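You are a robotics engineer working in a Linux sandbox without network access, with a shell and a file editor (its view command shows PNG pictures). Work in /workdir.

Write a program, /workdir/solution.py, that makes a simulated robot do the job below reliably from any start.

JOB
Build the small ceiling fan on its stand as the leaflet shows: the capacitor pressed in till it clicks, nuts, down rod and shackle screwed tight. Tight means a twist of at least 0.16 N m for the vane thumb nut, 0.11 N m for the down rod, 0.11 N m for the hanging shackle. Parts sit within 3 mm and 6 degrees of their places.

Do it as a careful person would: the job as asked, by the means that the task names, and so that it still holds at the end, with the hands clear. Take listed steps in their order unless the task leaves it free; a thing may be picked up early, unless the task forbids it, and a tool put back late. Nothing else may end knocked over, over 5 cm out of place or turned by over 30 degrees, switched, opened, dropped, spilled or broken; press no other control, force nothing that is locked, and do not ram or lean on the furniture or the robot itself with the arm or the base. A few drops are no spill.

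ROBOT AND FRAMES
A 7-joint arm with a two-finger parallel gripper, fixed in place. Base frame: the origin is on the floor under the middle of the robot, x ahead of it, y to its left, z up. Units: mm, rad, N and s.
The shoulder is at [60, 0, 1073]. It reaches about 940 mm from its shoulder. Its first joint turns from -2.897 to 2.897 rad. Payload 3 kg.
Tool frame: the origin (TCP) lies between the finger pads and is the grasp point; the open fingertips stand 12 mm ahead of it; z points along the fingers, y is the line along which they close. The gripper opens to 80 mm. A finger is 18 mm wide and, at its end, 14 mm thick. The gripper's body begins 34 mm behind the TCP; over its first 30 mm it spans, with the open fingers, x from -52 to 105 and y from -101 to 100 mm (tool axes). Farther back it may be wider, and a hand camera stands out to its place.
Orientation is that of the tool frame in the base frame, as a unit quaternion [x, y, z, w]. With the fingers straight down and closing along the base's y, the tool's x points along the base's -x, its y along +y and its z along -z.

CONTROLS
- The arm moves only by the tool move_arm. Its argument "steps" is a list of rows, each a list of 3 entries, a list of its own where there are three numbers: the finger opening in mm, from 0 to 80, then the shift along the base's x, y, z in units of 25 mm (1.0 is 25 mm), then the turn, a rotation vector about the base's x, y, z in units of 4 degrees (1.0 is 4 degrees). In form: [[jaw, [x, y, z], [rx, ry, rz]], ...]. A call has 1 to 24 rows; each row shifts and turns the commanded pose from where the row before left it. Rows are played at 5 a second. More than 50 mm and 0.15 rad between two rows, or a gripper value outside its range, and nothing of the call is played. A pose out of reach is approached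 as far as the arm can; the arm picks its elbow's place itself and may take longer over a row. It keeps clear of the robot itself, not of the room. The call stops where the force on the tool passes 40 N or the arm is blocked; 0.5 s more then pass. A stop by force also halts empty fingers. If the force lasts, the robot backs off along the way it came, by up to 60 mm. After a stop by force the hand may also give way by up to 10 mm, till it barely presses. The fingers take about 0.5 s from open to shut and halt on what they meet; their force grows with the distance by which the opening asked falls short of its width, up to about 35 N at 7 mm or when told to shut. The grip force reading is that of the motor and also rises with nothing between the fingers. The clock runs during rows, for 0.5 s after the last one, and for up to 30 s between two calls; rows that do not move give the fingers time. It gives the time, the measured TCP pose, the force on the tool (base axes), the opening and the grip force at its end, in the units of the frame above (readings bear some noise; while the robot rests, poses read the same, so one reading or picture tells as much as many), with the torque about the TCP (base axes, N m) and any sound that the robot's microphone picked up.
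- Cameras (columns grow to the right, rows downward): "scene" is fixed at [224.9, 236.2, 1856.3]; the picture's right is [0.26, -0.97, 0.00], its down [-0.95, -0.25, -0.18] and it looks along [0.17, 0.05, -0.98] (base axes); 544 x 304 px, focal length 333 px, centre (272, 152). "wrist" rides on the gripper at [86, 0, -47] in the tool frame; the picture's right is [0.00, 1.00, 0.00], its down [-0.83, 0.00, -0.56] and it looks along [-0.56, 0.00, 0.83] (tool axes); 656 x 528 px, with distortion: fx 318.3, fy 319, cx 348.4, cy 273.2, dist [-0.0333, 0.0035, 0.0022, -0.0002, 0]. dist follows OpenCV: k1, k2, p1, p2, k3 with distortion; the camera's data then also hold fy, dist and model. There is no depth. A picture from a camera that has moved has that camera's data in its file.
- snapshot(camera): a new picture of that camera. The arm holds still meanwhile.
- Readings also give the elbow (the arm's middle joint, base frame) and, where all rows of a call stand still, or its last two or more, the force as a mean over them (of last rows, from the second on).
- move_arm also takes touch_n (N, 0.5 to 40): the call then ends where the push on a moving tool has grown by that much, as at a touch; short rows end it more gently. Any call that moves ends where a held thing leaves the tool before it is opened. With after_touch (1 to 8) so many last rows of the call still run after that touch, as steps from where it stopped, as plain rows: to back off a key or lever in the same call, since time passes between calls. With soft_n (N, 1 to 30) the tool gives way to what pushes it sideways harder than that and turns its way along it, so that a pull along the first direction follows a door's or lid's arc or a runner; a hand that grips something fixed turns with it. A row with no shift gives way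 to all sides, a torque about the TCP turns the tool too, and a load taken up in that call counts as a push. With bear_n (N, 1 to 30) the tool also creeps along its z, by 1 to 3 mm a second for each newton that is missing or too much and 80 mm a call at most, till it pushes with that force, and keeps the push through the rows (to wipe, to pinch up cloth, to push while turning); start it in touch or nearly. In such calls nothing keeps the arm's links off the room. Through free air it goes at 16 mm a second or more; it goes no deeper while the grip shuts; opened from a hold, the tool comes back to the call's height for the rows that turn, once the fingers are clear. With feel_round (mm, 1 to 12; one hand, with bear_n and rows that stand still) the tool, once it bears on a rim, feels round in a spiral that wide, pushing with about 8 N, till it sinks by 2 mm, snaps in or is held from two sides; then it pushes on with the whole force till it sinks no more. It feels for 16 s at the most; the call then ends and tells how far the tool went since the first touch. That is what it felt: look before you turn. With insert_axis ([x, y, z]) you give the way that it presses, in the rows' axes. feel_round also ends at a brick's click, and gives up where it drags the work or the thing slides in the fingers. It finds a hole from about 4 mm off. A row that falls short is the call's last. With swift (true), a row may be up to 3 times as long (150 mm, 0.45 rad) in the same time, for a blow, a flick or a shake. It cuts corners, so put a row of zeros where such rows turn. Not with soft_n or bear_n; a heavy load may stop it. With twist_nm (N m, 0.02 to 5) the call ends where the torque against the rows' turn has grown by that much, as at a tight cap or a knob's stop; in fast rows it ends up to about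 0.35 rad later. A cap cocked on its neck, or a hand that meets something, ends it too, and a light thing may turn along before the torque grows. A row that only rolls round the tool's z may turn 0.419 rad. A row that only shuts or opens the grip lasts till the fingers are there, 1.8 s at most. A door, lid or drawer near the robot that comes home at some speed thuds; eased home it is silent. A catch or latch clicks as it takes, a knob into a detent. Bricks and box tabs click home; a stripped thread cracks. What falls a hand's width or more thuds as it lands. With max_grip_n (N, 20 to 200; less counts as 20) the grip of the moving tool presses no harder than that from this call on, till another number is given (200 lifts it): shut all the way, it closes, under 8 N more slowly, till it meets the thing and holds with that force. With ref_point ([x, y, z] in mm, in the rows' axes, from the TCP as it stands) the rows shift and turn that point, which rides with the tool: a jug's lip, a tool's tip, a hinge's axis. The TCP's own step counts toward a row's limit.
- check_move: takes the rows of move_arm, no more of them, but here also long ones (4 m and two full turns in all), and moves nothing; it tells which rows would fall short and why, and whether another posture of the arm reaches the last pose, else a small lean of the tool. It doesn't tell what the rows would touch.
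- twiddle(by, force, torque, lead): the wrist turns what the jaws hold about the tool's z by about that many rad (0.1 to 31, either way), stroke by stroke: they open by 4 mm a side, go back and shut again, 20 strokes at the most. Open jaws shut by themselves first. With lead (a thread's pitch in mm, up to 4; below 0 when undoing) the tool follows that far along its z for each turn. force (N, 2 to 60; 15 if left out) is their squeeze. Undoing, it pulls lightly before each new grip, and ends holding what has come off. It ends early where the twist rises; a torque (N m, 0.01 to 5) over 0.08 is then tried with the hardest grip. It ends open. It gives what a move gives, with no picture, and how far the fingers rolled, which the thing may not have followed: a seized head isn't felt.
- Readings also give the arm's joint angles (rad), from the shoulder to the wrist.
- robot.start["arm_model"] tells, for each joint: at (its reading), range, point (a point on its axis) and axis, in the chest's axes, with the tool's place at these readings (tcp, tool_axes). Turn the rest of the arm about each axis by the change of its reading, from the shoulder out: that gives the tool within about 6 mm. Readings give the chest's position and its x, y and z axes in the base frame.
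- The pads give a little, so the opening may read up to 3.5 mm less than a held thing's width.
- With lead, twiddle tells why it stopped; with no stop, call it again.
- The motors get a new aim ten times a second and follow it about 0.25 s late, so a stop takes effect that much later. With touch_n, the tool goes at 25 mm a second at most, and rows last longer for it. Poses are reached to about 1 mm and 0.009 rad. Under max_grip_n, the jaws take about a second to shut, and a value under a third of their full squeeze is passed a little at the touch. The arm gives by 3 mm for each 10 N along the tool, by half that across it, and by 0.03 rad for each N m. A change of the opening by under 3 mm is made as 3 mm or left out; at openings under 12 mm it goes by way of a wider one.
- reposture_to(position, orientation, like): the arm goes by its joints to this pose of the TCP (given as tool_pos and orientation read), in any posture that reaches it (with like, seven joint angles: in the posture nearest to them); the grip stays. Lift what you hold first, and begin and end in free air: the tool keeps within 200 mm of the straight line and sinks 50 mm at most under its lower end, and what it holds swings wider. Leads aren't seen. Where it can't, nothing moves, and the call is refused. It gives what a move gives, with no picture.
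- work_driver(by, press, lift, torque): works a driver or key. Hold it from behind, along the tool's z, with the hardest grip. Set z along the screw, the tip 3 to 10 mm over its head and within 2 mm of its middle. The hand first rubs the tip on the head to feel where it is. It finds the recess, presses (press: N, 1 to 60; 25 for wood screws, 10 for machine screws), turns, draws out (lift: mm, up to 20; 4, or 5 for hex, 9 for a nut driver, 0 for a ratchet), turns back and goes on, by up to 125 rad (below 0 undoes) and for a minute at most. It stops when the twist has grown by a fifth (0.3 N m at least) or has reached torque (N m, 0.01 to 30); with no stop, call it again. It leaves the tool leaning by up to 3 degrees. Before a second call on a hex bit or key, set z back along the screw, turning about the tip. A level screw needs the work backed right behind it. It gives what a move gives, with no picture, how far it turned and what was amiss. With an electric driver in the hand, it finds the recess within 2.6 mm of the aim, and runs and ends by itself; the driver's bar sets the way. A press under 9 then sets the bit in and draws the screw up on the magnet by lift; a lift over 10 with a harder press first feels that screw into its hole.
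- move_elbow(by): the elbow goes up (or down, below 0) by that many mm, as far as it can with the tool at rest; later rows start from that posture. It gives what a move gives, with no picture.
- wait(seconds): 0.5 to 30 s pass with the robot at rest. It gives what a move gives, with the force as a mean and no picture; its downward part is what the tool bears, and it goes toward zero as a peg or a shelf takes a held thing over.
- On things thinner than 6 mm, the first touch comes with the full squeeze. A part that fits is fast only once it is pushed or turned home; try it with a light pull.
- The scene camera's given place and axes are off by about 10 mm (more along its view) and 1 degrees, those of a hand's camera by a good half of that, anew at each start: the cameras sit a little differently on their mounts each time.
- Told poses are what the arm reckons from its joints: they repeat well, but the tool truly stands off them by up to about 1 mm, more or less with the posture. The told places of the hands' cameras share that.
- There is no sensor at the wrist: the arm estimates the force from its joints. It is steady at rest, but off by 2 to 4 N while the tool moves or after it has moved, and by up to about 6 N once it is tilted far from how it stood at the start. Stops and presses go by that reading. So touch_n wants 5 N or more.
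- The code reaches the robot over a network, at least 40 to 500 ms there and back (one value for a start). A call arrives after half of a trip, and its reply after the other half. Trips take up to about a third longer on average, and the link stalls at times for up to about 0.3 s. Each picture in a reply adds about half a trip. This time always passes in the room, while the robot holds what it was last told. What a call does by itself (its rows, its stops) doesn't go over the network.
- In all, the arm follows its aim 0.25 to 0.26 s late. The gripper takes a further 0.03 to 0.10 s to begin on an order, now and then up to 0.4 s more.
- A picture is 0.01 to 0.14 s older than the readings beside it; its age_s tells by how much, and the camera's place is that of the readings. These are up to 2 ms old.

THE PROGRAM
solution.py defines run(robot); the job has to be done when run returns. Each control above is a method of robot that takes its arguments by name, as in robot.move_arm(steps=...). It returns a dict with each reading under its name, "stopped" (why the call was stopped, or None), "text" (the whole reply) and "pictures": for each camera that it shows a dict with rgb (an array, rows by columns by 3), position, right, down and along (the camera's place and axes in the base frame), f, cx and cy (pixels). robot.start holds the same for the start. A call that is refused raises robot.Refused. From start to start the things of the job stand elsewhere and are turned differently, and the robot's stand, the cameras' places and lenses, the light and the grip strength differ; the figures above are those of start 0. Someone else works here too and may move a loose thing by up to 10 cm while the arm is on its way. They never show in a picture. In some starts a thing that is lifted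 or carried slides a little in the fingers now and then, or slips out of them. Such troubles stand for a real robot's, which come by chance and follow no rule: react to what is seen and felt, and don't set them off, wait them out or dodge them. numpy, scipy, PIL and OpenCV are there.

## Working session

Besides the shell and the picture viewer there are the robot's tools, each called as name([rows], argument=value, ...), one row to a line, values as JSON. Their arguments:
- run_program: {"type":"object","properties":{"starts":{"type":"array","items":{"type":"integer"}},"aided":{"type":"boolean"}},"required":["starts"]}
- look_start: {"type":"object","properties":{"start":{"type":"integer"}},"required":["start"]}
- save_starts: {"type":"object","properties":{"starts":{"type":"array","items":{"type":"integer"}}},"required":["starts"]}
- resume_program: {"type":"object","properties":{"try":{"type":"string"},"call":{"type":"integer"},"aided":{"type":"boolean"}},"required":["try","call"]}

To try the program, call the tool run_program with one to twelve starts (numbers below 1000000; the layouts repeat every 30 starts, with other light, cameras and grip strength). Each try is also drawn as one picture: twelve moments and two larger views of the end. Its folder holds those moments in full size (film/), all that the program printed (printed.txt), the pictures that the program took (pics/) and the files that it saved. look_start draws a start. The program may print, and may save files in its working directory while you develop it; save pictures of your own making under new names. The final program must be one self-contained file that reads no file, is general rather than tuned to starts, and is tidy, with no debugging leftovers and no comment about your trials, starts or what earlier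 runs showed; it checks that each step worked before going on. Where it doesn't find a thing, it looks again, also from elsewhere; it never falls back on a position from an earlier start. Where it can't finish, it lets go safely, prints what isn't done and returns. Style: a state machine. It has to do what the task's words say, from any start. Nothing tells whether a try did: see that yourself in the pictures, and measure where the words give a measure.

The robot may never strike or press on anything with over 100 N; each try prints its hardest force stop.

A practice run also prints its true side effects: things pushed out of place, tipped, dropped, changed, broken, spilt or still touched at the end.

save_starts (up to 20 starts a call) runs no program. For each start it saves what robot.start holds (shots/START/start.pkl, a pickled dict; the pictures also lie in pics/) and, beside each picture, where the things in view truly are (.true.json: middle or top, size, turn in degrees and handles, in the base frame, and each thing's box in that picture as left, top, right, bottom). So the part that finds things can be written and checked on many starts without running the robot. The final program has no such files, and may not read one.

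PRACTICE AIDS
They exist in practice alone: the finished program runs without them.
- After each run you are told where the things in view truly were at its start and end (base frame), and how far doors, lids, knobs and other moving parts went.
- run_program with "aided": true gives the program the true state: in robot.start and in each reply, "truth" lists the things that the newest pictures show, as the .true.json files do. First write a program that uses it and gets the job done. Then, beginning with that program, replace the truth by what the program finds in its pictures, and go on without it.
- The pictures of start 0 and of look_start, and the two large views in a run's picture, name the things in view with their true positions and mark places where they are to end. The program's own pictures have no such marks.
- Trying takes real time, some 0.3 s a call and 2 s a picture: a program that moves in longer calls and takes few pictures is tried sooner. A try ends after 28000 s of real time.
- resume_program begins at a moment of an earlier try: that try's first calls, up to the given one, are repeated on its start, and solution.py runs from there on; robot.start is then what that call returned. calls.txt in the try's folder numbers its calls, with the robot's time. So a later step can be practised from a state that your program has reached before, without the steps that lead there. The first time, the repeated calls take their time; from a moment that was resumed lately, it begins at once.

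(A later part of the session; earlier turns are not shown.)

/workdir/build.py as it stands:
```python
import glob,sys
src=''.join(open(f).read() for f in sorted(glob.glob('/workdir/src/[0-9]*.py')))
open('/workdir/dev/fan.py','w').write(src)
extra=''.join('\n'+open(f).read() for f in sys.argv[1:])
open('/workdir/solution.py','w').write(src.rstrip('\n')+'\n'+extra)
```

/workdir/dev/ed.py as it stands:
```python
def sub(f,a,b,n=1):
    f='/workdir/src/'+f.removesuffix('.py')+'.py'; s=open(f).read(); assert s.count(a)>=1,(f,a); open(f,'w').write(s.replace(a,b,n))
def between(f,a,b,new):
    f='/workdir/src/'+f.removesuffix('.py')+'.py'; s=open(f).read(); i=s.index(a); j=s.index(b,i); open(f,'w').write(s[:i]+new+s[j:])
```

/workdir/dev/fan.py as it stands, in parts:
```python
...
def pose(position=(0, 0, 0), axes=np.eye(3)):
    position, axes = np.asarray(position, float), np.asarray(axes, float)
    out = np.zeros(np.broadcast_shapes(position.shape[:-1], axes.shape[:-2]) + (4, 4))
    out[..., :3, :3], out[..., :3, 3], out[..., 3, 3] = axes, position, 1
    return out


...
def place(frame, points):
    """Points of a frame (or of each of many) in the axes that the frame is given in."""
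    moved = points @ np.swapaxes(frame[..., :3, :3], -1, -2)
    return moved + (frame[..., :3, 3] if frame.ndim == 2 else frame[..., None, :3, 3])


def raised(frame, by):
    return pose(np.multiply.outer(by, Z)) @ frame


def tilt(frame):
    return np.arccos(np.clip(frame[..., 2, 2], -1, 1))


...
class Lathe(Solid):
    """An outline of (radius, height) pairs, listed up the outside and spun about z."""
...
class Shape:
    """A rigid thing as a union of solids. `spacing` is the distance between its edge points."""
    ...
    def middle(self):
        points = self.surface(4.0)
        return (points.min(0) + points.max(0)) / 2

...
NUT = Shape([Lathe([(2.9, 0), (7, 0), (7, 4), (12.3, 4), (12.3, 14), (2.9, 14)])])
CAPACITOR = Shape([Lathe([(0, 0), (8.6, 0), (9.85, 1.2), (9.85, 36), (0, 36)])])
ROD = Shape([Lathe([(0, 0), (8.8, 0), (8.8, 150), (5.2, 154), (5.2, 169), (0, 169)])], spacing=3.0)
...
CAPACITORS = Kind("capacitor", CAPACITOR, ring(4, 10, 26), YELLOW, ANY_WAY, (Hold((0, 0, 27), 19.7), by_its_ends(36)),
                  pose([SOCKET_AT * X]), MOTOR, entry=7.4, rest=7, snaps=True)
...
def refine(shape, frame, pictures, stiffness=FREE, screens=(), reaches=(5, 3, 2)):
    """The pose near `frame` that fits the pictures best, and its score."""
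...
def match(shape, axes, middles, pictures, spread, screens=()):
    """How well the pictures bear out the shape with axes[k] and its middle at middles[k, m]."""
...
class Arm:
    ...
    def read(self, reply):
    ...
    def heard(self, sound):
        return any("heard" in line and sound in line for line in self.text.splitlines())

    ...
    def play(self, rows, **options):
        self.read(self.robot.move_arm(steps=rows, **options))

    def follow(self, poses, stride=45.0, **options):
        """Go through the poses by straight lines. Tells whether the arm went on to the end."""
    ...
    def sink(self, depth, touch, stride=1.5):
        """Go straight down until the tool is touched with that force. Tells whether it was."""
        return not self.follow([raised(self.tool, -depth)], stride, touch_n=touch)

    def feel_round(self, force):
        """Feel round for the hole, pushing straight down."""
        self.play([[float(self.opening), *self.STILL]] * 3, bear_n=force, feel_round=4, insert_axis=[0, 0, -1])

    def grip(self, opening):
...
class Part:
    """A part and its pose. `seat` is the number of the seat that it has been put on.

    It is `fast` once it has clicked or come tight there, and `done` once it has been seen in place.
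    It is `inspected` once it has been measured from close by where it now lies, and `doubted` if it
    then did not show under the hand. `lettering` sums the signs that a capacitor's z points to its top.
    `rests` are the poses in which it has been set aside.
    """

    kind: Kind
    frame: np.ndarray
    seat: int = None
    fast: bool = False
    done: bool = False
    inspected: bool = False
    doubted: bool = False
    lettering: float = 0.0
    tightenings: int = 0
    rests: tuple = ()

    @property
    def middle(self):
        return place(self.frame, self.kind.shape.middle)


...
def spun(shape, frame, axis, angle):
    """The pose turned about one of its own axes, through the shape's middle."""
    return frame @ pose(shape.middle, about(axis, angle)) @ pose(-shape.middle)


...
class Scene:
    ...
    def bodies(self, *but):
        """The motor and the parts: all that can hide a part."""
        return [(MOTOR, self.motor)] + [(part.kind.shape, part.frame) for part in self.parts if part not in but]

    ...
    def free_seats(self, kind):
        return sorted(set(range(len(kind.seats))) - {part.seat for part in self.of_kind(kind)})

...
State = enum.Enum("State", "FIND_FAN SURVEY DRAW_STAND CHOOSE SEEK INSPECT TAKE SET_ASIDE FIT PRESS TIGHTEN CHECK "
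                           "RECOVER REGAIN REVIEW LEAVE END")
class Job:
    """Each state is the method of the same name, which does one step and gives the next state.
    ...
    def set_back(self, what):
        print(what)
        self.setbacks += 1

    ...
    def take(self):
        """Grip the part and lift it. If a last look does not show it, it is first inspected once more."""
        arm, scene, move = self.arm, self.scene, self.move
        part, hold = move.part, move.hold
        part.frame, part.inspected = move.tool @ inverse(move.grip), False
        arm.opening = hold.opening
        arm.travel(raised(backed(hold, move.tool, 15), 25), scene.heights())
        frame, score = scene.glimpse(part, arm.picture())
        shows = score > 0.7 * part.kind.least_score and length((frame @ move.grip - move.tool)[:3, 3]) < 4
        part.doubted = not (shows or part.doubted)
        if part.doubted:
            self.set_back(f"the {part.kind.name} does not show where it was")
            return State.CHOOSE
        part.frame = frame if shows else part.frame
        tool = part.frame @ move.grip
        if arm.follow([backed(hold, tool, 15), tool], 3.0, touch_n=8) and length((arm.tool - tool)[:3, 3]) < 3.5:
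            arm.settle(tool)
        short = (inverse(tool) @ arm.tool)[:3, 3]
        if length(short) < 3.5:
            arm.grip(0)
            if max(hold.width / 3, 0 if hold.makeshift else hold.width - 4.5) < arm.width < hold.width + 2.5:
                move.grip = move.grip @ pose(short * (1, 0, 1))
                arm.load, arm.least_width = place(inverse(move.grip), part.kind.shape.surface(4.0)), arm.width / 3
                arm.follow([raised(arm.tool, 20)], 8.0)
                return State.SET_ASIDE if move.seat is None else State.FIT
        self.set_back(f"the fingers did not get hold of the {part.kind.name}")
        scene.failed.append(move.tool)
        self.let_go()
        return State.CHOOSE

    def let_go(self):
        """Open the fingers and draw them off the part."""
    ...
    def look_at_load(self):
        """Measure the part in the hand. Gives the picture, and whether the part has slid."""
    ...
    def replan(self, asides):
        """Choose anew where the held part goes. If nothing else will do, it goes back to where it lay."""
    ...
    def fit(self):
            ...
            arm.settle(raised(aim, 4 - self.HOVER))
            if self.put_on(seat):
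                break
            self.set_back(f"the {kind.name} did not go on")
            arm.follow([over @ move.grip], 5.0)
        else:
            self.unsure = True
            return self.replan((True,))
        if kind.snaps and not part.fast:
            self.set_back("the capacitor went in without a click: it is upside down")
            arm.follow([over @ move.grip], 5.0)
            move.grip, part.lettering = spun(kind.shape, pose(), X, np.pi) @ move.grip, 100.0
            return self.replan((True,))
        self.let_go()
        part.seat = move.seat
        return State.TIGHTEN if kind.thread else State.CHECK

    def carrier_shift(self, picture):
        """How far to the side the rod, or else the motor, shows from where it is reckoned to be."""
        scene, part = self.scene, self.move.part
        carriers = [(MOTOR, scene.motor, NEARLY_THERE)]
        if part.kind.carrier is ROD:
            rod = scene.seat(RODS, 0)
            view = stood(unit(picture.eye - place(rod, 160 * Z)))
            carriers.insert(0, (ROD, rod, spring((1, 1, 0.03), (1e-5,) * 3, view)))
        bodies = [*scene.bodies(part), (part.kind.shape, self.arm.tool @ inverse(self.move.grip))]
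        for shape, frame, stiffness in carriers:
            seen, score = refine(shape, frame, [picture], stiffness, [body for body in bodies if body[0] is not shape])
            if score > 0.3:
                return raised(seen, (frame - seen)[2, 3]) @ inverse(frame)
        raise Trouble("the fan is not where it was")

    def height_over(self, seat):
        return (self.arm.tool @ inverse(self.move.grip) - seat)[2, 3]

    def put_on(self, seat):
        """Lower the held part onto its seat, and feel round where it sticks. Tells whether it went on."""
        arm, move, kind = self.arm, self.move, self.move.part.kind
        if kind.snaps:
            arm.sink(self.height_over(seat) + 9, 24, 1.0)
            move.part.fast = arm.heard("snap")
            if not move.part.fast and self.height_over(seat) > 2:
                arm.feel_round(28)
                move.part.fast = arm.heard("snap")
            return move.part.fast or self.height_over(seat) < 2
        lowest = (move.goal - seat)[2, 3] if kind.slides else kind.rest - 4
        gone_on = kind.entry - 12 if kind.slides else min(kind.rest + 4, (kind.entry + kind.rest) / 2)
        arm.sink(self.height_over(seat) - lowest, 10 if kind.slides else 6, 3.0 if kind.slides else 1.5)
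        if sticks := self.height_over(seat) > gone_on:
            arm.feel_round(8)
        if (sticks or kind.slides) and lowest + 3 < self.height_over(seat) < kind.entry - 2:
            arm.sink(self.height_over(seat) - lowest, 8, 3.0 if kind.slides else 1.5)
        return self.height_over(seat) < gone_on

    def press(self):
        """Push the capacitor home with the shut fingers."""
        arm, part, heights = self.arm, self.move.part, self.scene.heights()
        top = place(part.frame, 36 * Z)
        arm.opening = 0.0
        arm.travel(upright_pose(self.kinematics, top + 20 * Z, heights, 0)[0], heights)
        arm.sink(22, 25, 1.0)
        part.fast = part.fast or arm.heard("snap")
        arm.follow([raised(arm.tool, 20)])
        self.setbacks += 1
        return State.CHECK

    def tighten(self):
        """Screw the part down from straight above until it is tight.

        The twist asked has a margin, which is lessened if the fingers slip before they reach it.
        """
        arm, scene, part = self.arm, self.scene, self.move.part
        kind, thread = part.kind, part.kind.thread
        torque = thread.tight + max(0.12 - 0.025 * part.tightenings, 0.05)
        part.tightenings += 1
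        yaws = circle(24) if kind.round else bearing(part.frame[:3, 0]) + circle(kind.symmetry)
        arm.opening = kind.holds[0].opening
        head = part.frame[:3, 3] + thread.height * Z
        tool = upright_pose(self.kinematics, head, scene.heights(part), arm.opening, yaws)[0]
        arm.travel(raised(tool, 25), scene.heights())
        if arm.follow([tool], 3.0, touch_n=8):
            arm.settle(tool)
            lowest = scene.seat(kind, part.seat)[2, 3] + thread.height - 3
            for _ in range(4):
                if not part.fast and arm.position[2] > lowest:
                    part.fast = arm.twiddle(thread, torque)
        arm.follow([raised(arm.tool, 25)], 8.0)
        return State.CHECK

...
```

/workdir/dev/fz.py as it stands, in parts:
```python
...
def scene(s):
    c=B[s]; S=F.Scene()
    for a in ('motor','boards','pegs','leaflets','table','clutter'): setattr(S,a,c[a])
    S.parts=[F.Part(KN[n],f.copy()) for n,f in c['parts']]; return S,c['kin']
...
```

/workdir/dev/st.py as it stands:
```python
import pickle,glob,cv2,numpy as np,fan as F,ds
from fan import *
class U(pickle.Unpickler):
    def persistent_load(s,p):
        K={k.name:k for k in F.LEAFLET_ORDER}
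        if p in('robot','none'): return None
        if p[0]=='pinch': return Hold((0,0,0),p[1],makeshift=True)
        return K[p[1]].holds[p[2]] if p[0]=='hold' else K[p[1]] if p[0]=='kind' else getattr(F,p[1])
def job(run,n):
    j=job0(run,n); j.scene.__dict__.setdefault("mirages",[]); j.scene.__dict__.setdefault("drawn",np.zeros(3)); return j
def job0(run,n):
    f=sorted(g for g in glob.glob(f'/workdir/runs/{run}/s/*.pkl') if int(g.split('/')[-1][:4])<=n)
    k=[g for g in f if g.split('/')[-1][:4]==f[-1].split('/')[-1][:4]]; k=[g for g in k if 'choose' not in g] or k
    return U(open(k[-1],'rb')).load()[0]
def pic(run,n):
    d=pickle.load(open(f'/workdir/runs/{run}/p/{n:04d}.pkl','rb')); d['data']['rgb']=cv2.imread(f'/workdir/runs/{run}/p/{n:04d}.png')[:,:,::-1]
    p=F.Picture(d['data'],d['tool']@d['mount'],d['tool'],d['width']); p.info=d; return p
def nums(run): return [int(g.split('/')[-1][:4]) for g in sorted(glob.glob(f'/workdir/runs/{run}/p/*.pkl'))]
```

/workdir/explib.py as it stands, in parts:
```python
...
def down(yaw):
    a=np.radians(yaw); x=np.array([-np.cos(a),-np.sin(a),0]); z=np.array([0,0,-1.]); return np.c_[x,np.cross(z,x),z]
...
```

View /workdir/view/m.png

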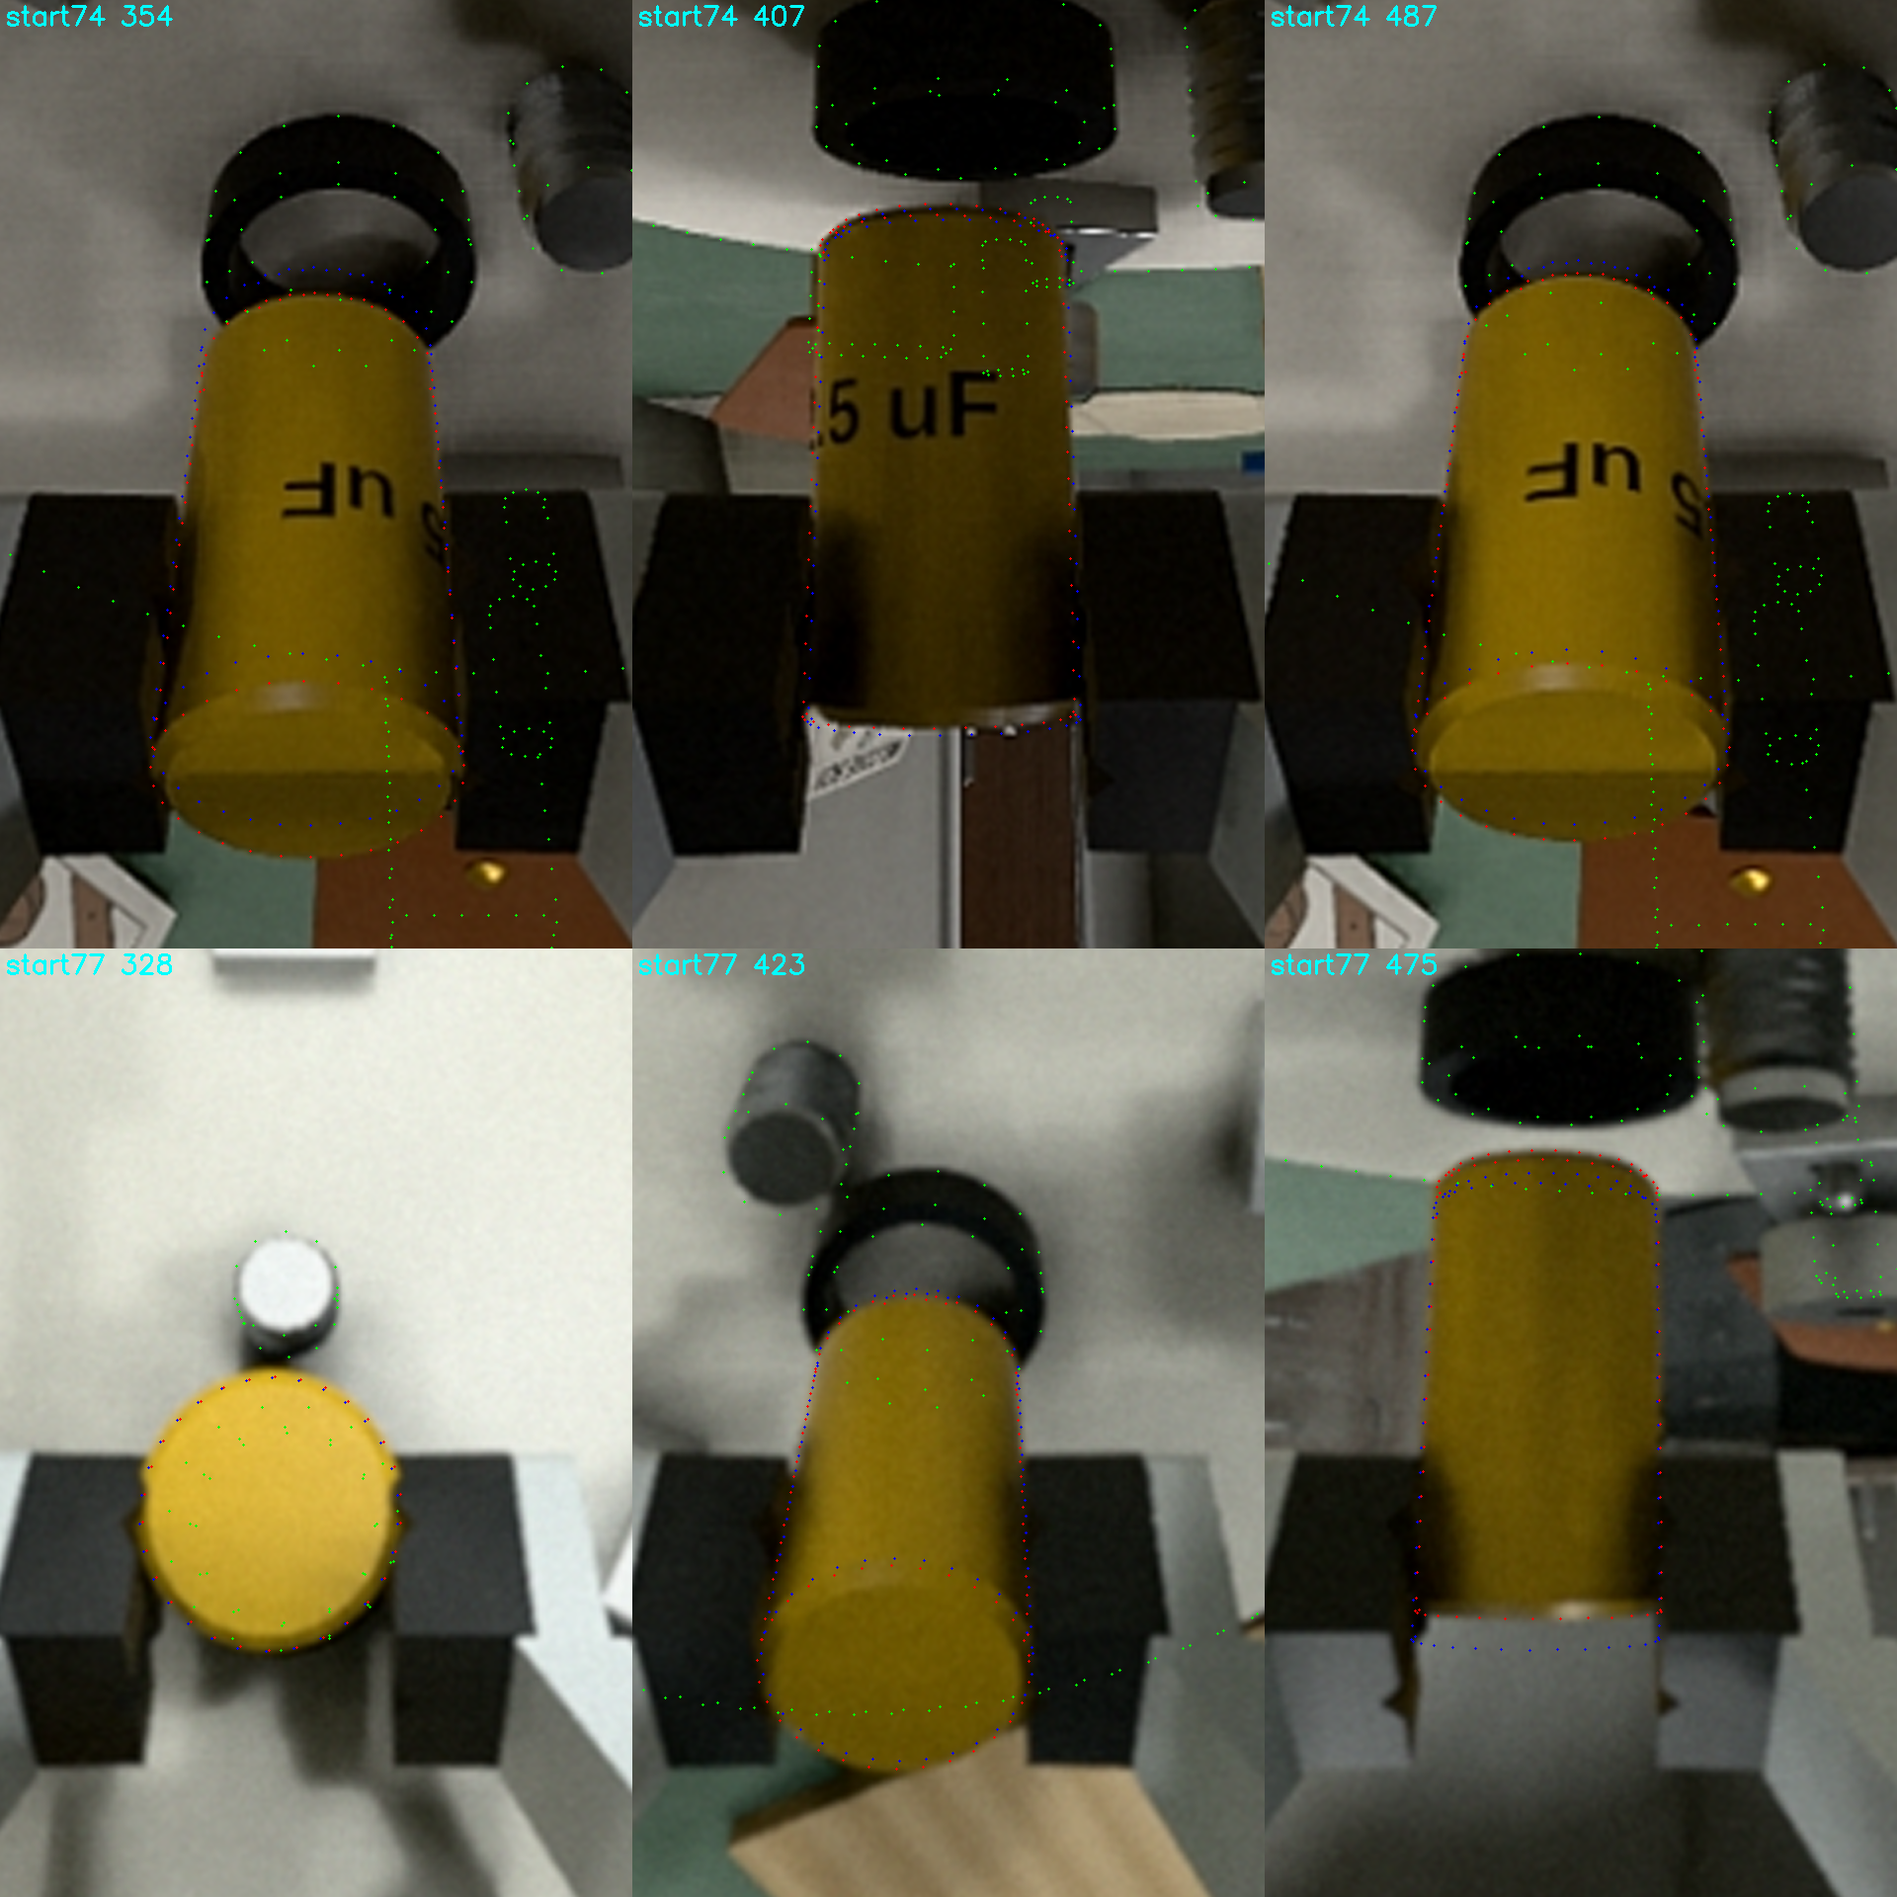

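```bash
cd /workdir/dev; sed -n 1,200p ../src/40_vision.py | grep -n "def \|^[A-Z_]* =" ; sed -n '/^def spring/,/^def search/p' ../src/40_vision.py; grep -h -A1 "FIT capacitor" ../runs/02[2-6]_*/log.txt ../runs/031_*/log.txt | grep grip: 
```

```text
3:def told_camera(data):
7:def unhidden(points, eye, screens):
21:    def __init__(self, data, camera, tool=None, opening=80.0):
32:    def eye(self):
35:    def homogeneous(self, points):
38:    def pixels(self, points):
42:    def shows(self, points, screens=()):
49:    def sample(self, image, pixels):
52:    def tints(self, points):
58:    def edges_across(self, pixels, normals, reach):
70:    def response(self, spread):
81:    def layers(self):
90:def edge_strength(slope):
97:    def __init__(self, shape, frame, pictures, screens, reach):
118:    def nearness(self, shifts, width):
121:    def score(self):
126:    def solve(self, stiffness, strain):
137:def spring(shifts, turns, axes=np.eye(3), pivot=np.zeros(3)):
147:FREE = spring((5, 5, 5), (0.3, 0.3, 0.3))
148:STANDING = spring((10, 10, 0.001), (1e-5, 1e-5, 0.3))
149:SEATED = spring((1, 1, 1), (0.01, 0.01, 0.1))
150:NEARLY_THERE = spring((1, 1, 0.001), (1e-5, 1e-5, 0.0005))
151:ABOUT_THERE = spring((1, 1, 0.001), (1e-5, 1e-5, 0.02))
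154:def nudged(shape, frame, change):
159:def refine(shape, frame, pictures, stiffness=FREE, screens=(), reaches=(5, 3, 2)):
168:def calibrate(shape, frame, pictures, reaches=(24, 16, 12, 8, 6, 4, 3, 2, 2)):
180:DIRECTIONS = sphere(200)
184:def template(shape, direction):
192:def match(shape, axes, middles, pictures, spread, screens=()):
def spring(shifts, turns, axes=np.eye(3), pivot=np.zeros(3)):
    """The stiffness that lets a pose shift and turn by about that much along and about the axes.

    The turns are about a pivot, given from the shape's middle.
    """
    strain = np.kron(np.eye(2), axes.T)
    strain[:3, 3:] = axes.T @ np.cross(np.eye(3), pivot).T
    return strain.T @ np.diag(1 / np.r_[shifts, turns] ** 2) @ strain


FREE = spring((5, 5, 5), (0.3, 0.3, 0.3))
STANDING = spring((10, 10, 0.001), (1e-5, 1e-5, 0.3))
SEATED = spring((1, 1, 1), (0.01, 0.01, 0.1))
NEARLY_THERE = spring((1, 1, 0.001), (1e-5, 1e-5, 0.0005))
ABOUT_THERE = spring((1, 1, 0.001), (1e-5, 1e-5, 0.02))


def nudged(shape, frame, change):
    middle = place(frame, shape.middle)
    return pose(middle + change[:3], turn(change[3:6])) @ pose(-middle) @ frame


def refine(shape, frame, pictures, stiffness=FREE, screens=(), reaches=(5, 3, 2)):
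    """The pose near `frame` that fits the pictures best, and its score."""
    strain = np.zeros(6)
    for reach in reaches:
        change = Evidence(shape, frame, pictures, screens, reach).solve(stiffness, strain)
        frame, strain = nudged(shape, frame, change), strain + change
    return frame, Evidence(shape, frame, pictures, screens, 2).score()


def calibrate(shape, frame, pictures, reaches=(24, 16, 12, 8, 6, 4, 3, 2, 2)):
    """Fit a thing's pose and the camera's place on the hand together, and correct the pictures."""
    stiffness, strain = np.zeros((12, 12)), np.zeros(12)
    stiffness[:6, :6], stiffness[6:, 6:] = STANDING, spring((8, 8, 8), (0.02, 0.02, 0.02))
    for reach in reaches:
        change = Evidence(shape, frame, pictures, (), reach).solve(stiffness, strain)
        frame, strain = nudged(shape, frame, change), strain + change
        for picture in pictures:
            picture.camera = picture.camera @ pose(change[6:9], turn(change[9:]))
    return frame, Evidence(shape, frame, pictures, (), 2).score()


DIRECTIONS = sphere(200)


@functools.cache
def template(shape, direction):
    """Some edges of a shape as they show from afar, about its middle."""
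    points, pieces = shape.edges(shape.middle + DIRECTIONS[direction] * max(300, 3 * shape.radius))
    reach = np.cumsum(length(np.cross(pieces, DIRECTIONS[direction])))
    chosen = np.searchsorted(reach, np.linspace(0.01, 0.99, 56) * reach[-1])
    return points[chosen] - shape.middle, unit(pieces[chosen])


def match(shape, axes, middles, pictures, spread, screens=()):
    """How well the pictures bear out the shape with axes[k] and its middle at middles[k, m]."""
    centre = middles.mean((0, 1))
    total, weight = np.zeros(middles.shape[:2]), np.full(middles.shape[:2], 0.3)
    for picture in pictures:
        shown = picture.shows(middles[0], screens)
        if not shown.any():
            continue
        directions = (unit(picture.eye - centre) @ axes @ DIRECTIONS.T).argmax(1)
        points, pieces = (np.stack(part) @ np.swapaxes(axes, 1, 2)
                          for part in zip(*(template(shape, int(k)) for k in directions)))
        along = picture.pixels(centre + points + pieces) - picture.pixels(centre + points)
        bins = np.round((bearing(along) / np.pi + 0.5) * Picture.BINS).astype(np.int32) % Picture.BINS
        scale = picture.lens[0, 0] / length(picture.eye - centre)
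        response = picture.response(int(np.clip(round(spread * scale), 1, 8)))
        width, height = picture.size
        offsets = (points @ picture.camera[:3, :3] @ picture.lens.T).astype(np.float32)
        for some in np.array_split(np.arange(len(axes)), min(len(axes), len(axes) * len(shown) // 600 + 1)):
            origins = picture.homogeneous(middles[some][:, shown]).astype(np.float32)
            u, v, depth = (origins[:, :, None, c] + offsets[some, None, :, c] for c in range(3))
            depth = np.maximum(depth, 1)
            cells = ((v / depth + 0.5).clip(0, height - 1).astype(np.int32) * width
                     + (u / depth + 0.5).clip(0, width - 1).astype(np.int32) + bins[some, None] * width * height)
            total[np.ix_(some, shown)] += response.take(cells).sum(2, dtype=np.int32) / (255 * cells.shape[2])
        weight += shown
    return total / weight


def search(shape, axes, spots, pictures, spread, count, apart=0.0, screens=(), resting=True):
    grip: part moved in hand [-0.03  0.02  5.01] [ -0.1 -17.4   0.1] score 0.75
    grip: part moved in hand [ 0.02 -0.01  0.09] [ 0.  -0.3 -0. ] score 0.71
    grip: part moved in hand [-0.13  0.29 -0.29] [-0.1  0.2  0.1] score 0.77
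    grip: part moved in hand [-0.14  0.08 -0.31] [-0.  -0.2 -0. ] score 0.63
    grip: part moved in hand [-0.3   0.2  -0.48] [ 0.1 -0.9 -0. ] score 0.70
    grip: part moved in hand [0.53 0.24 1.12] [-0.1  0.2  0.1] score 0.76
    grip: part moved in hand [-0.03 -0.16 -0.05] [ 0.1 -0.3  0. ] score 0.73
    grip: part moved in hand [-0.22 -0.06 -0.44] [-0.  -0.3  0. ] score 0.65
    grip: part moved in hand [-0.07  0.07 -0.12] [ 0.  -0.1 -0. ] score 0.73
    grip: part moved in hand [-0.03 -0.28 -0.01] [-0.  -0.7  0. ] score 0.66
    grip: part moved in hand [-0.24 -0.42 -0.33] [-0.   0.1  0. ] score 0.69
    grip: part moved in hand [-0.39  0.26 -0.65] [-0.  -0.9 -0. ] score 0.73
    grip: part moved in hand [-0.19 -0.01 -0.44] [-0.  -1.1  0. ] score 0.67
    grip: part moved in hand [-0.02  0.1  -0.03] [-0.  -0.4 -0. ] score 0.65
    grip: part moved in hand [0.04 0.29 0.1 ] [-0.1 -0.5 -0. ] score 0.74
    grip: part moved in hand [-0.17  0.28 -0.33] [-0.1  0.   0. ] score 0.79
    grip: part moved in hand [-0.    0.39 -0.03] [-0.2 -0.3 -0. ] score 0.55
    grip: part moved in hand [0.32 0.01 0.52] [ 0.1  0.  -0. ] score 0.72
    grip: part moved in hand [-0.03 -0.05 -0.05] [-0.1 -0.2 -0. ] score 0.66
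    grip: part moved in hand [ 0.25 -0.3   0.47] [ 0. -0. -0.] score 0.81
    grip: part moved in hand [ 0.   -0.32 -0.02] [-0.  0.  0.] score 0.74
    grip: part moved in hand [ 0.23 -0.19  0.48] [-0.  -0.5  0. ] score 0.63
    grip: part moved in hand [-0.09 -0.12 -0.19] [ 0.   0.1 -0. ] score 0.66
    grip: part moved in hand [-0.94  0.06 -1.41] [ 0.  -1.3 -0. ] score 0.79
    grip: part moved in hand [ 0.21 -0.4   0.34] [ 0.  -0.2 -0. ] score 0.82
    grip: part moved in hand [-0.46  0.01 -0.7 ] [ 0.2 -0.6 -0. ] score 0.77
    grip: part moved in hand [-0.25 -0.22 -0.44] [-0.1 -0.1 -0. ] score 0.58
    grip: part moved in hand [0.56 0.18 1.14] [-0.  -0.3  0. ] score 0.80
```

```bash
cd /workdir; sed -n '/^class Lathe/,/^class Prism/p' src/20_shapes.py; sed -n '/^class Shape/,$p' src/20_shapes.py | head -70
```

```text
class Lathe(Solid):
    """An outline of (radius, height) pairs, listed up the outside and spun about z."""

    def __init__(self, outline, frame=None, creases=True):
        filled, self.creases = np.array(outline, float), creases
        (_, bottom), (radius, top) = filled.min(0), filled.max(0)
        filled[filled[:, 0] == 0, 0] = -2
        super().__init__(outline, filled, (-radius, 0, bottom), (radius, 0, top), frame)

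    def contains(self, points):
        return self.within_outline(np.hypot(points[..., 0], points[..., 1]), points[..., 2])

    def edges(self, eye, spacing):
        for start, end in self.sides():
            if start[0] > 0 and self.creases:
                angles = circle(max(10, int(2 * np.pi * start[0] / spacing)))
                yield (start[0] * heading(angles) + start[1] * Z,
                       heading(angles + np.pi / 2) * start[0] * angles[1])
            widen, rise = end - start
            if rise > 0 and start[0] > 0:
                grazing = (start[0] + widen * (eye[2] - start[1]) / rise) / max(length(eye[:2]), 1e-6)
                for side in (-1, 1) if abs(grazing) < 1 else ():
                    out = heading(bearing(eye) + side * np.arccos(grazing))
                    yield line_edge(start[0] * out + start[1] * Z, end[0] * out + end[1] * Z, spacing)

    def surface(self, spacing):
        for start, end in self.sides():
            if start[0] > 0 or end[0] > 0:
                for radius, height in [start, *steps_along(start, end, spacing)[0]]:
                    yield radius * heading(circle(int(2 * np.pi * radius / spacing) + 1)) + height * Z


class Prism(Solid):
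class Shape:
    """A rigid thing as a union of solids. `spacing` is the distance between its edge points."""

    def __init__(self, solids, spacing=2.0):
        self.solids, self.spacing = solids, spacing

    def hides(self, points, eye):
        hidden = np.zeros(len(points), bool)
        for solid in self.solids:
            back = inverse(solid.frame)
            hidden[~hidden] = solid.hides(place(back, points[~hidden]), place(back, eye))
        return hidden

    def contains(self, points):
        return np.any([solid.contains(place(inverse(solid.frame), points)) for solid in self.solids], 0)

    def edges(self, eye):
        """The edges and outlines that show from the eye: points and their pieces of line."""
        points, pieces = [], []
        for solid in self.solids:
            for at, along in solid.edges(place(inverse(solid.frame), eye), self.spacing):
                points.append(place(solid.frame, at))
                pieces.append(along @ solid.frame[:3, :3].T)
        points, pieces = np.vstack(points), np.vstack(pieces)
        seen = ~self.hides(points, eye)
        return points[seen], pieces[seen]

    @functools.cache
    def surface(self, spacing):
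        return np.vstack([place(solid.frame, np.vstack(list(solid.surface(spacing)))) for solid in self.solids])

    def middle(self):
        points = self.surface(4.0)
        return (points.min(0) + points.max(0)) / 2

    def radius(self):
        return length(self.surface(4.0) - self.middle).max()
```

```bash
cd /workdir/dev; cat > t73.py <<'E'
import sys,glob,re,pickle
from st import *
np.set_printoptions(precision=2,suppress=True,linewidth=200)
C=[]
for d in sorted(glob.glob('/workdir/runs/02[2-6]_*')+glob.glob('/workdir/runs/031_*')):
    run=d.split('/')[-1]
    if not glob.glob(d+'/log.txt'): continue
    N=nums(run)
    L=[l.split() for l in open(d+'/log.txt') if re.match(r'^\d+ t=',l)]
    for a,b in zip(L,L[1:]):
        if a[3]=='INSPECT' and a[4]=='capacitor' and b[3]=='TAKE' and b[4]=='capacitor':
            n0,n1=int(a[0]),int(b[0]); ns=[n for n in N if n0<n<=n1]
            if len(ns)<3: continue
            try: j=job(run,n1)
            except Exception as e: continue
            if j.move is None or j.move.part.kind is not CAPACITORS: continue
            C.append((run,n1,ns[1:3]))
pickle.dump(C,open('ccases.pkl','wb')); print(len(C))
def prof(c,r=9.85,h=36,ct=None):
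    ct=c if ct is None else ct
    return Shape([Lathe([(0,0),(r-c,0),(r,c)]+([(r,h-ct),(r-ct,h)] if ct else [(r,h)])+[(0,h)])])
M={'cur':prof(1.2,ct=0),'b1.2':prof(1.2),'b1.0':prof(1.0),'b1.5':prof(1.5),'b1.2r10':prof(1.2,10),'b1.5r10':prof(1.5,10),'b1.0r10':prof(1.0,10)}
R={k:[] for k in M}
for run,n1,ns in C:
    j=job(run,n1); s=j.scene; part=j.move.part; P=[pic(run,n) for n in ns]
    st=abs(part.frame[2,2])>0.7; z=part.middle[2]
    known=min([(830.,),(766.,),(758.,)] if st else [(757.85,),(749.85,),(821.85,)],key=lambda t:abs(t[0]-z))[0]
    for k,sh in M.items():
        f,sc=refine(sh,part.frame,P,screens=s.bodies(part),reaches=(5,3,2,2))
        t=np.degrees(tilt(f)); R[k].append((st,place(f,sh.middle)[2]-known,min(t,180-t) if st else t-90,sc))
for k,v in R.items():
    v=np.array(v,float)
    for st in (1,0):
        w=v[v[:,0]==st]; print('%8s'%k,'stand' if st else 'lie  ',len(w),'dz %.2f +- %.2f'%(np.median(w[:,1]),w[:,1].std()),'tilt rms %.2f'%np.sqrt((w[:,2]**2).mean()),'score %.3f min %.2f'%(w[:,3].mean(),w[:,3].min()))
E
OMP_NUM_THREADS=1 timeout 550 python t73.py
```

```text
106
     cur stand 21 dz -1.22 +- 0.44 tilt rms 1.20 score 0.787 min 0.68
     cur lie   85 dz -0.46 +- 0.50 tilt rms 2.96 score 0.779 min 0.69
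    b1.2 stand 21 dz -0.13 +- 0.23 tilt rms 0.33 score 0.748 min 0.67
    b1.2 lie   85 dz -0.29 +- 0.48 tilt rms 2.41 score 0.763 min 0.65
    b1.0 stand 21 dz -0.24 +- 0.25 tilt rms 0.41 score 0.772 min 0.68
    b1.0 lie   85 dz -0.35 +- 0.47 tilt rms 2.41 score 0.772 min 0.67
    b1.5 stand 21 dz 0.10 +- 0.25 tilt rms 0.44 score 0.693 min 0.64
    b1.5 lie   85 dz -0.18 +- 0.51 tilt rms 2.46 score 0.726 min 0.62
 b1.2r10 stand 21 dz -0.11 +- 0.27 tilt rms 0.50 score 0.739 min 0.64
 b1.2r10 lie   85 dz -0.36 +- 0.45 tilt rms 2.42 score 0.769 min 0.68
 b1.5r10 stand 21 dz 0.05 +- 0.26 tilt rms 0.39 score 0.696 min 0.62
 b1.5r10 lie   85 dz -0.29 +- 0.47 tilt rms 2.47 score 0.738 min 0.64
 b1.0r10 stand 21 dz -0.25 +- 0.29 tilt rms 0.58 score 0.754 min 0.66
 b1.0r10 lie   85 dz -0.40 +- 0.44 tilt rms 2.42 score 0.773 min 0.68
```

```bash
cd /workdir/dev; cp -r ../src ../src_031; cp hook.py hook_vane.py; cat > e1.py <<'E'
from ed import *
sub('30_catalogue','(9.85, 1.2), (9.85, 36), (0, 36)','(9.85, 1.2), (9.85, 34.8), (8.6, 36), (0, 36)')
sub('50_arm','''        """Feel round for the hole, pushing straight down."""
        self.play([[float(self.opening), *self.STILL]] * 3, bear_n=force, feel_round=4, insert_axis=[0, 0, -1])
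''','''        """Feel round for the hole, pushing straight down. Tells whether the tool sank."""
        self.play([[float(self.opening), *self.STILL]] * 3, bear_n=force, feel_round=4, insert_axis=[0, 0, -1])
        return "sank" in self.text
''')
sub('70_scene','''    `rests` are the poses in which it has been set aside.
''','''    `rests` are the poses in which it has been set aside. `tries` counts the tries to make it fast.
''')
sub('70_scene','tightenings: int = 0','tries: int = 0')
sub('90_job','''0.025 * part.tightenings, 0.05)
        part.tightenings += 1''','''0.025 * part.tries, 0.05)
        part.tries += 1''')
between('90_job','''        if kind.snaps and not part.fast:
''','''        self.let_go()
        part.seat = move.seat''','''        if kind.snaps and not part.fast:
            return self.take_out(over)
''')
sub('90_job','''    def carrier_shift(self, picture):''','''    def take_out(self, over):
        """Lift out a capacitor that did not click, to be gripped anew. The second time, it is taken to be upside down."""
        move, part = self.move, self.move.part
        self.set_back("the capacitor did not click")
        self.arm.follow([over @ move.grip], 5.0)
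        self.look_at_load()
        part.tries += 1
        if part.tries % 2 == 0:
            move.grip, part.lettering = spun(CAPACITOR, pose(), X, np.pi) @ move.grip, 100.0
        return self.replan((True,))

    def carrier_shift(self, picture):''')
between('90_job','''        if kind.snaps:
            arm.sink(self.height_over(seat) + 9, 24, 1.0)''','''        lowest = (move.goal - seat)''','''        if kind.snaps:
            move.part.fast = self.push_in(seat)
            return move.part.fast or self.height_over(seat) < 3
''')
sub('90_job','''    def press(self):''','''    def push_in(self, seat):
        """Push the held capacitor into its socket. Tells whether it clicked.

        Feeling round draws the hand aside and may cock it; so it is pushed again on the hand's way back.
        """
        arm, aim = self.arm, self.arm.position
        arm.sink(self.height_over(seat) + 9, 24, 1.0)
        if not arm.heard("snap") and self.height_over(seat) > 2 and arm.feel_round(28):
            for share in (0.5, 1.0):
                if not arm.heard("snap"):
                    back = pose(share * (aim - arm.position) * (1, 1, 0)) @ arm.tool
                    arm.follow([back, raised(back, -max(self.height_over(seat), 0) - 9)], 1.0, touch_n=24)
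        return arm.heard("snap")

    def press(self):''')
E
python e1.py; cd ..; awk 'length>120' src/*.py
cat > dev/hook.py <<'E'
def _hook(R):
    off=np.array([float(x) for x in open('/workdir/dev/off.txt').read().split()])
    cs=Job.carrier_shift; n=[0]
    def carrier_shift(s,p):
        r=cs(s,p); n[0]+=1
        if n[0]==1: print('INJECT aim offset',off); r=pose(s.arm.tool[:3,:3]@off*(1,1,0))@r
        return r
    Job.carrier_shift=carrier_shift
    ch=Job.choose
    def choose(s):
        if not s.scene.free_seats(CAPACITORS) or s.setbacks>3: return State.END
        return ch(s)
    Job.choose=choose
_hook(R)
E
echo "-1.5 0 0" > dev/off.txt; ls runs/031_start74/s | grep -E "^03(4|5)"; echo /workdir/runs/031_start74/s/0352_fit.pkl > dev/resume.txt; python build.py dev/wrap.py
```

```text
        """Lift out a capacitor that did not click, to be gripped anew. The second time, it is taken to be upside down."""
0343_choose.pkl
0343_take.pkl
0352_fit.pkl
```

```bash
cd /workdir/dev; cat > e1.py <<'E'
from ed import *
sub('90_job','Lift out a capacitor that did not click, to be gripped anew. The second time, it is taken to be upside down.','Lift out a capacitor that did not click, to grip it anew. After a second try it counts as upside down.')
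E
python e1.py; cd ..; awk 'length>120' src/*.py; python build.py dev/wrap.py
```

```text
(no output)
```

resume_program(try="031_start74", call=352, aided=true)

```text
start 74: the program ran to its end; ended at 1352 s after 17 calls; force stops 0; side effects: none; picture: runs/032_start74/film.png
truly, at the start (base frame, mm): fan motor middle [377.0, 632.0, 785.0], turned -45.0 degrees; fan vane middle [28.0, 842.0, 766.0], turned 45.0 degrees; fan vane middle [87.0, 782.0, 766.0], turned 45.0 degrees; fan vane middle [147.0, 721.0, 766.0], turned 45.0 degrees; motor canopy middle [570.0, 417.0, 782.0], turned 138.0 degrees; rod sleeve middle [468.0, 325.0, 763.0], turned 134.0 degrees; ceiling canopy middle [517.0, 194.0, 772.0], turned 5.0 degrees; vane thumb nut middle [600.0, 310.0, 755.0], turned 110.0 degrees; vane thumb nut middle [412.0, 351.0, 755.0], turned -19.0 degrees; vane thumb nut middle [472.0, 408.0, 755.0], turned -71.0 degrees; capacitor middle [524.0, 325.0, 758.0], turned 154.0 degrees; down rod middle [653.0, 342.0, 832.0], turned -45.0 degrees; hanging shackle middle [697.0, 377.0, 758.0], turned -47.0 degrees
truly, at the end (base frame, mm): fan motor middle [384.0, 594.0, 785.0], turned -44.0 degrees; fan vane middle [368.0, 767.0, 818.0], turned 106.0 degrees; fan vane middle [305.0, 509.0, 818.0], turned -134.0 degrees; fan vane middle [558.0, 583.0, 818.0], turned -14.0 degrees; rod sleeve middle [468.0, 325.0, 763.0], turned 134.0 degrees; ceiling canopy middle [517.0, 194.0, 772.0], turned 5.0 degrees; vane thumb nut middle [389.0, 693.0, 825.0], turned 2.0 degrees; vane thumb nut middle [357.0, 565.0, 825.0], turned -5.0 degrees; vane thumb nut middle [483.0, 602.0, 825.0], turned -89.0 degrees; capacitor middle [427.0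, 638.0, 830.0], turned -29.0 degrees; down rod middle [654.0, 342.0, 832.0], turned -45.0 degrees; hanging shackle middle [697.0, 377.0, 758.0], turned -47.0 degrees; leaflet middle [604.0, 849.0, 873.0], turned -47.0 degrees; parts board middle [533.0, 342.0, 750.0], turned -45.0 degrees; parts board middle [85.0, 780.0, 750.0], turned -45.0 degrees
END setbacks 1 calls 369 cpu 3 MB 177 done 7
```

```bash
cd /workdir; cut -c1-300 runs/032_start74/log.txt
```

```text
RESUMED /workdir/runs/031_start74/s/0352_fit.pkl fit
352 t=0 cpu=1 FIT capacitor [434. 548. 829.] t0
    grip: part moved in hand [-0.51  0.11 -2.56] [-0.   0.1  0.1] score 0.67
!! the capacitor has slid in the fingers
354 t=1320 cpu=2 FIT capacitor [434. 548. 829.] t0
    grip: part moved in hand [-0.   -0.01 -0.  ] [-0. -0. -0.] score 0.70
    seen fit [-0.3   0.17  0.  ] [0.  0.  0.1] score 0.70
INJECT aim offset [-1.5  0.   0. ]
    .361 move {'touch_n': 24} p [428.  639.1 850.4] F [ 0.8 -1.   4.7] T0.01 w 18.9 j3 0.10 j7 -0.76 stopped in row 18: touch
    .362 move {'bear_n': 28, 'feel_round': 4, 'insert_axis': [0, 0, -1]} p [426.5 636.6 842.1] F [-0.6 -1.4  4.9] T-0.02 w 18.9 j3 0.10 j7 -0.75 the tool went since the first touch: [-1.8, -2.1, -8.5] | heard: snap | stopped in row 3: it sank and bears again, or is held from two sides
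364 t=1339 cpu=2 CHECK capacitor [426. 638. 830.] t1
    seen check [-0.13  0.06 -0.  ] [-0.  0.  0.] score 0.78
    on fan [ 0.42  0.25 -0.05] tilt 0.7
END setbacks 1 calls 369 cpu 3 MB 177 done 7
```

```bash
cd /workdir; echo "2.2 0 0" > dev/off.txt
```

```text
(no output)
```

resume_program(try="031_start74", call=352, aided=true)

```text
start 74: the program ran to its end; ended at 1355 s after 17 calls; force stops 0; side effects: none; picture: runs/033_start74/film.png
truly, at the start (base frame, mm): fan motor middle [377.0, 632.0, 785.0], turned -45.0 degrees; fan vane middle [28.0, 842.0, 766.0], turned 45.0 degrees; fan vane middle [87.0, 782.0, 766.0], turned 45.0 degrees; fan vane middle [147.0, 721.0, 766.0], turned 45.0 degrees; motor canopy middle [570.0, 417.0, 782.0], turned 138.0 degrees; rod sleeve middle [468.0, 325.0, 763.0], turned 134.0 degrees; ceiling canopy middle [517.0, 194.0, 772.0], turned 5.0 degrees; vane thumb nut middle [600.0, 310.0, 755.0], turned 110.0 degrees; vane thumb nut middle [412.0, 351.0, 755.0], turned -19.0 degrees; vane thumb nut middle [472.0, 408.0, 755.0], turned -71.0 degrees; capacitor middle [524.0, 325.0, 758.0], turned 154.0 degrees; down rod middle [653.0, 342.0, 832.0], turned -45.0 degrees; hanging shackle middle [697.0, 377.0, 758.0], turned -47.0 degrees
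truly, at the end (base frame, mm): fan motor middle [384.0, 594.0, 785.0], turned -44.0 degrees; fan vane middle [368.0, 767.0, 818.0], turned 106.0 degrees; fan vane middle [305.0, 509.0, 818.0], turned -134.0 degrees; fan vane middle [558.0, 583.0, 818.0], turned -14.0 degrees; rod sleeve middle [468.0, 325.0, 763.0], turned 134.0 degrees; ceiling canopy middle [517.0, 194.0, 772.0], turned 5.0 degrees; vane thumb nut middle [389.0, 693.0, 825.0], turned 2.0 degrees; vane thumb nut middle [357.0, 565.0, 825.0], turned -5.0 degrees; vane thumb nut middle [483.0, 602.0, 825.0], turned -89.0 degrees; capacitor middle [427.0, 639.0, 830.0], turned -29.0 degrees; hanging shackle middle [697.0, 377.0, 758.0], turned -47.0 degrees; leaflet middle [604.0, 849.0, 873.0], turned -47.0 degrees; parts board middle [533.0, 342.0, 750.0], turned -45.0 degrees; parts board middle [85.0, 780.0, 750.0], turned -45.0 degrees
END setbacks 1 calls 369 cpu 2 MB 185 done 7
```

```bash
cd /workdir; tail -n +7 runs/033_start74/log.txt | cut -c1-300; echo "-1.0 2.2 0" > dev/off.txt
```

```text
    seen fit [ 0.01 -0.02  0.  ] [ 0.  -0.   0.1] score 0.70
INJECT aim offset [2.2 0.  0. ]
    .361 move {'touch_n': 24} p [428.  635.6 849.9] F [-0.7  1.   1.5] T-0.16 w 18.9 j3 0.09 j7 -0.76 stopped in row 18: touch
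    .362 move {'bear_n': 28, 'feel_round': 4, 'insert_axis': [0, 0, -1]} p [426.6 638.1 842. ] F [-2.1 -0.3  5.8] T-0.06 w 19.1 j3 0.11 j7 -0.76 the tool went since the first touch: [-1.5, 3.0, -8.1] | heard: snap | stopped in row 3: it sank and bears again, or is held from two sides
364 t=1342 cpu=1 CHECK capacitor [426. 640. 830.] t1
    seen check [ 0.04 -0.05 -0.  ] [-0. -0.  0.] score 0.76
    on fan [0.35 0.59 0.24] tilt 2.7
END setbacks 1 calls 369 cpu 2 MB 185 done 7
```

resume_program(try="031_start74", call=352, aided=true)

```text
start 74: the program ran to its end; ended at 1347 s after 16 calls; force stops 0; side effects: none; picture: runs/034_start74/film.png
truly, at the start (base frame, mm): fan motor middle [377.0, 632.0, 785.0], turned -45.0 degrees; fan vane middle [28.0, 842.0, 766.0], turned 45.0 degrees; fan vane middle [87.0, 782.0, 766.0], turned 45.0 degrees; fan vane middle [147.0, 721.0, 766.0], turned 45.0 degrees; motor canopy middle [570.0, 417.0, 782.0], turned 138.0 degrees; rod sleeve middle [468.0, 325.0, 763.0], turned 134.0 degrees; ceiling canopy middle [517.0, 194.0, 772.0], turned 5.0 degrees; vane thumb nut middle [600.0, 310.0, 755.0], turned 110.0 degrees; vane thumb nut middle [412.0, 351.0, 755.0], turned -19.0 degrees; vane thumb nut middle [472.0, 408.0, 755.0], turned -71.0 degrees; capacitor middle [524.0, 325.0, 758.0], turned 154.0 degrees; down rod middle [653.0, 342.0, 832.0], turned -45.0 degrees; hanging shackle middle [697.0, 377.0, 758.0], turned -47.0 degrees
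truly, at the end (base frame, mm): fan motor middle [384.0, 594.0, 785.0], turned -44.0 degrees; fan vane middle [368.0, 767.0, 818.0], turned 106.0 degrees; fan vane middle [305.0, 509.0, 818.0], turned -134.0 degrees; fan vane middle [558.0, 583.0, 818.0], turned -14.0 degrees; rod sleeve middle [468.0, 325.0, 763.0], turned 134.0 degrees; ceiling canopy middle [517.0, 194.0, 772.0], turned 5.0 degrees; vane thumb nut middle [389.0, 693.0, 825.0], turned 2.0 degrees; vane thumb nut middle [357.0, 565.0, 825.0], turned -5.0 degrees; vane thumb nut middle [483.0, 602.0, 825.0], turned -89.0 degrees; capacitor middle [427.0, 638.0, 830.0], turned -29.0 degrees; hanging shackle middle [697.0, 377.0, 758.0], turned -47.0 degrees; leaflet middle [604.0, 849.0, 873.0], turned -47.0 degrees; parts board middle [533.0, 342.0, 750.0], turned -45.0 degrees; parts board middle [85.0, 780.0, 750.0], turned -45.0 degrees
END setbacks 1 calls 368 cpu 2 MB 177 done 7
```

```bash
cd /workdir; tail -n +7 runs/034_start74/log.txt | cut -c1-300; echo "0.5 -2.2 0" > dev/off.txt
```

```text
    seen fit [ 0.09 -0.09  0.  ] [ 0.  -0.   0.1] score 0.70
INJECT aim offset [-1.   2.2  0. ]
    .361 move {'touch_n': 24} p [426.4 636.9 842.5] F [-2.8 -6.8 18.9] T-0.06 w 18.9 j3 0.09 j7 -0.76 heard: snap
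363 t=1334 cpu=1 CHECK capacitor [426. 638. 831.] t0
    seen check [-0.1   0.04  0.  ] [-0.  -0.  -0.1] score 0.77
    on fan [0.2  0.26 0.21] tilt 0.5
END setbacks 1 calls 368 cpu 2 MB 177 done 7
```

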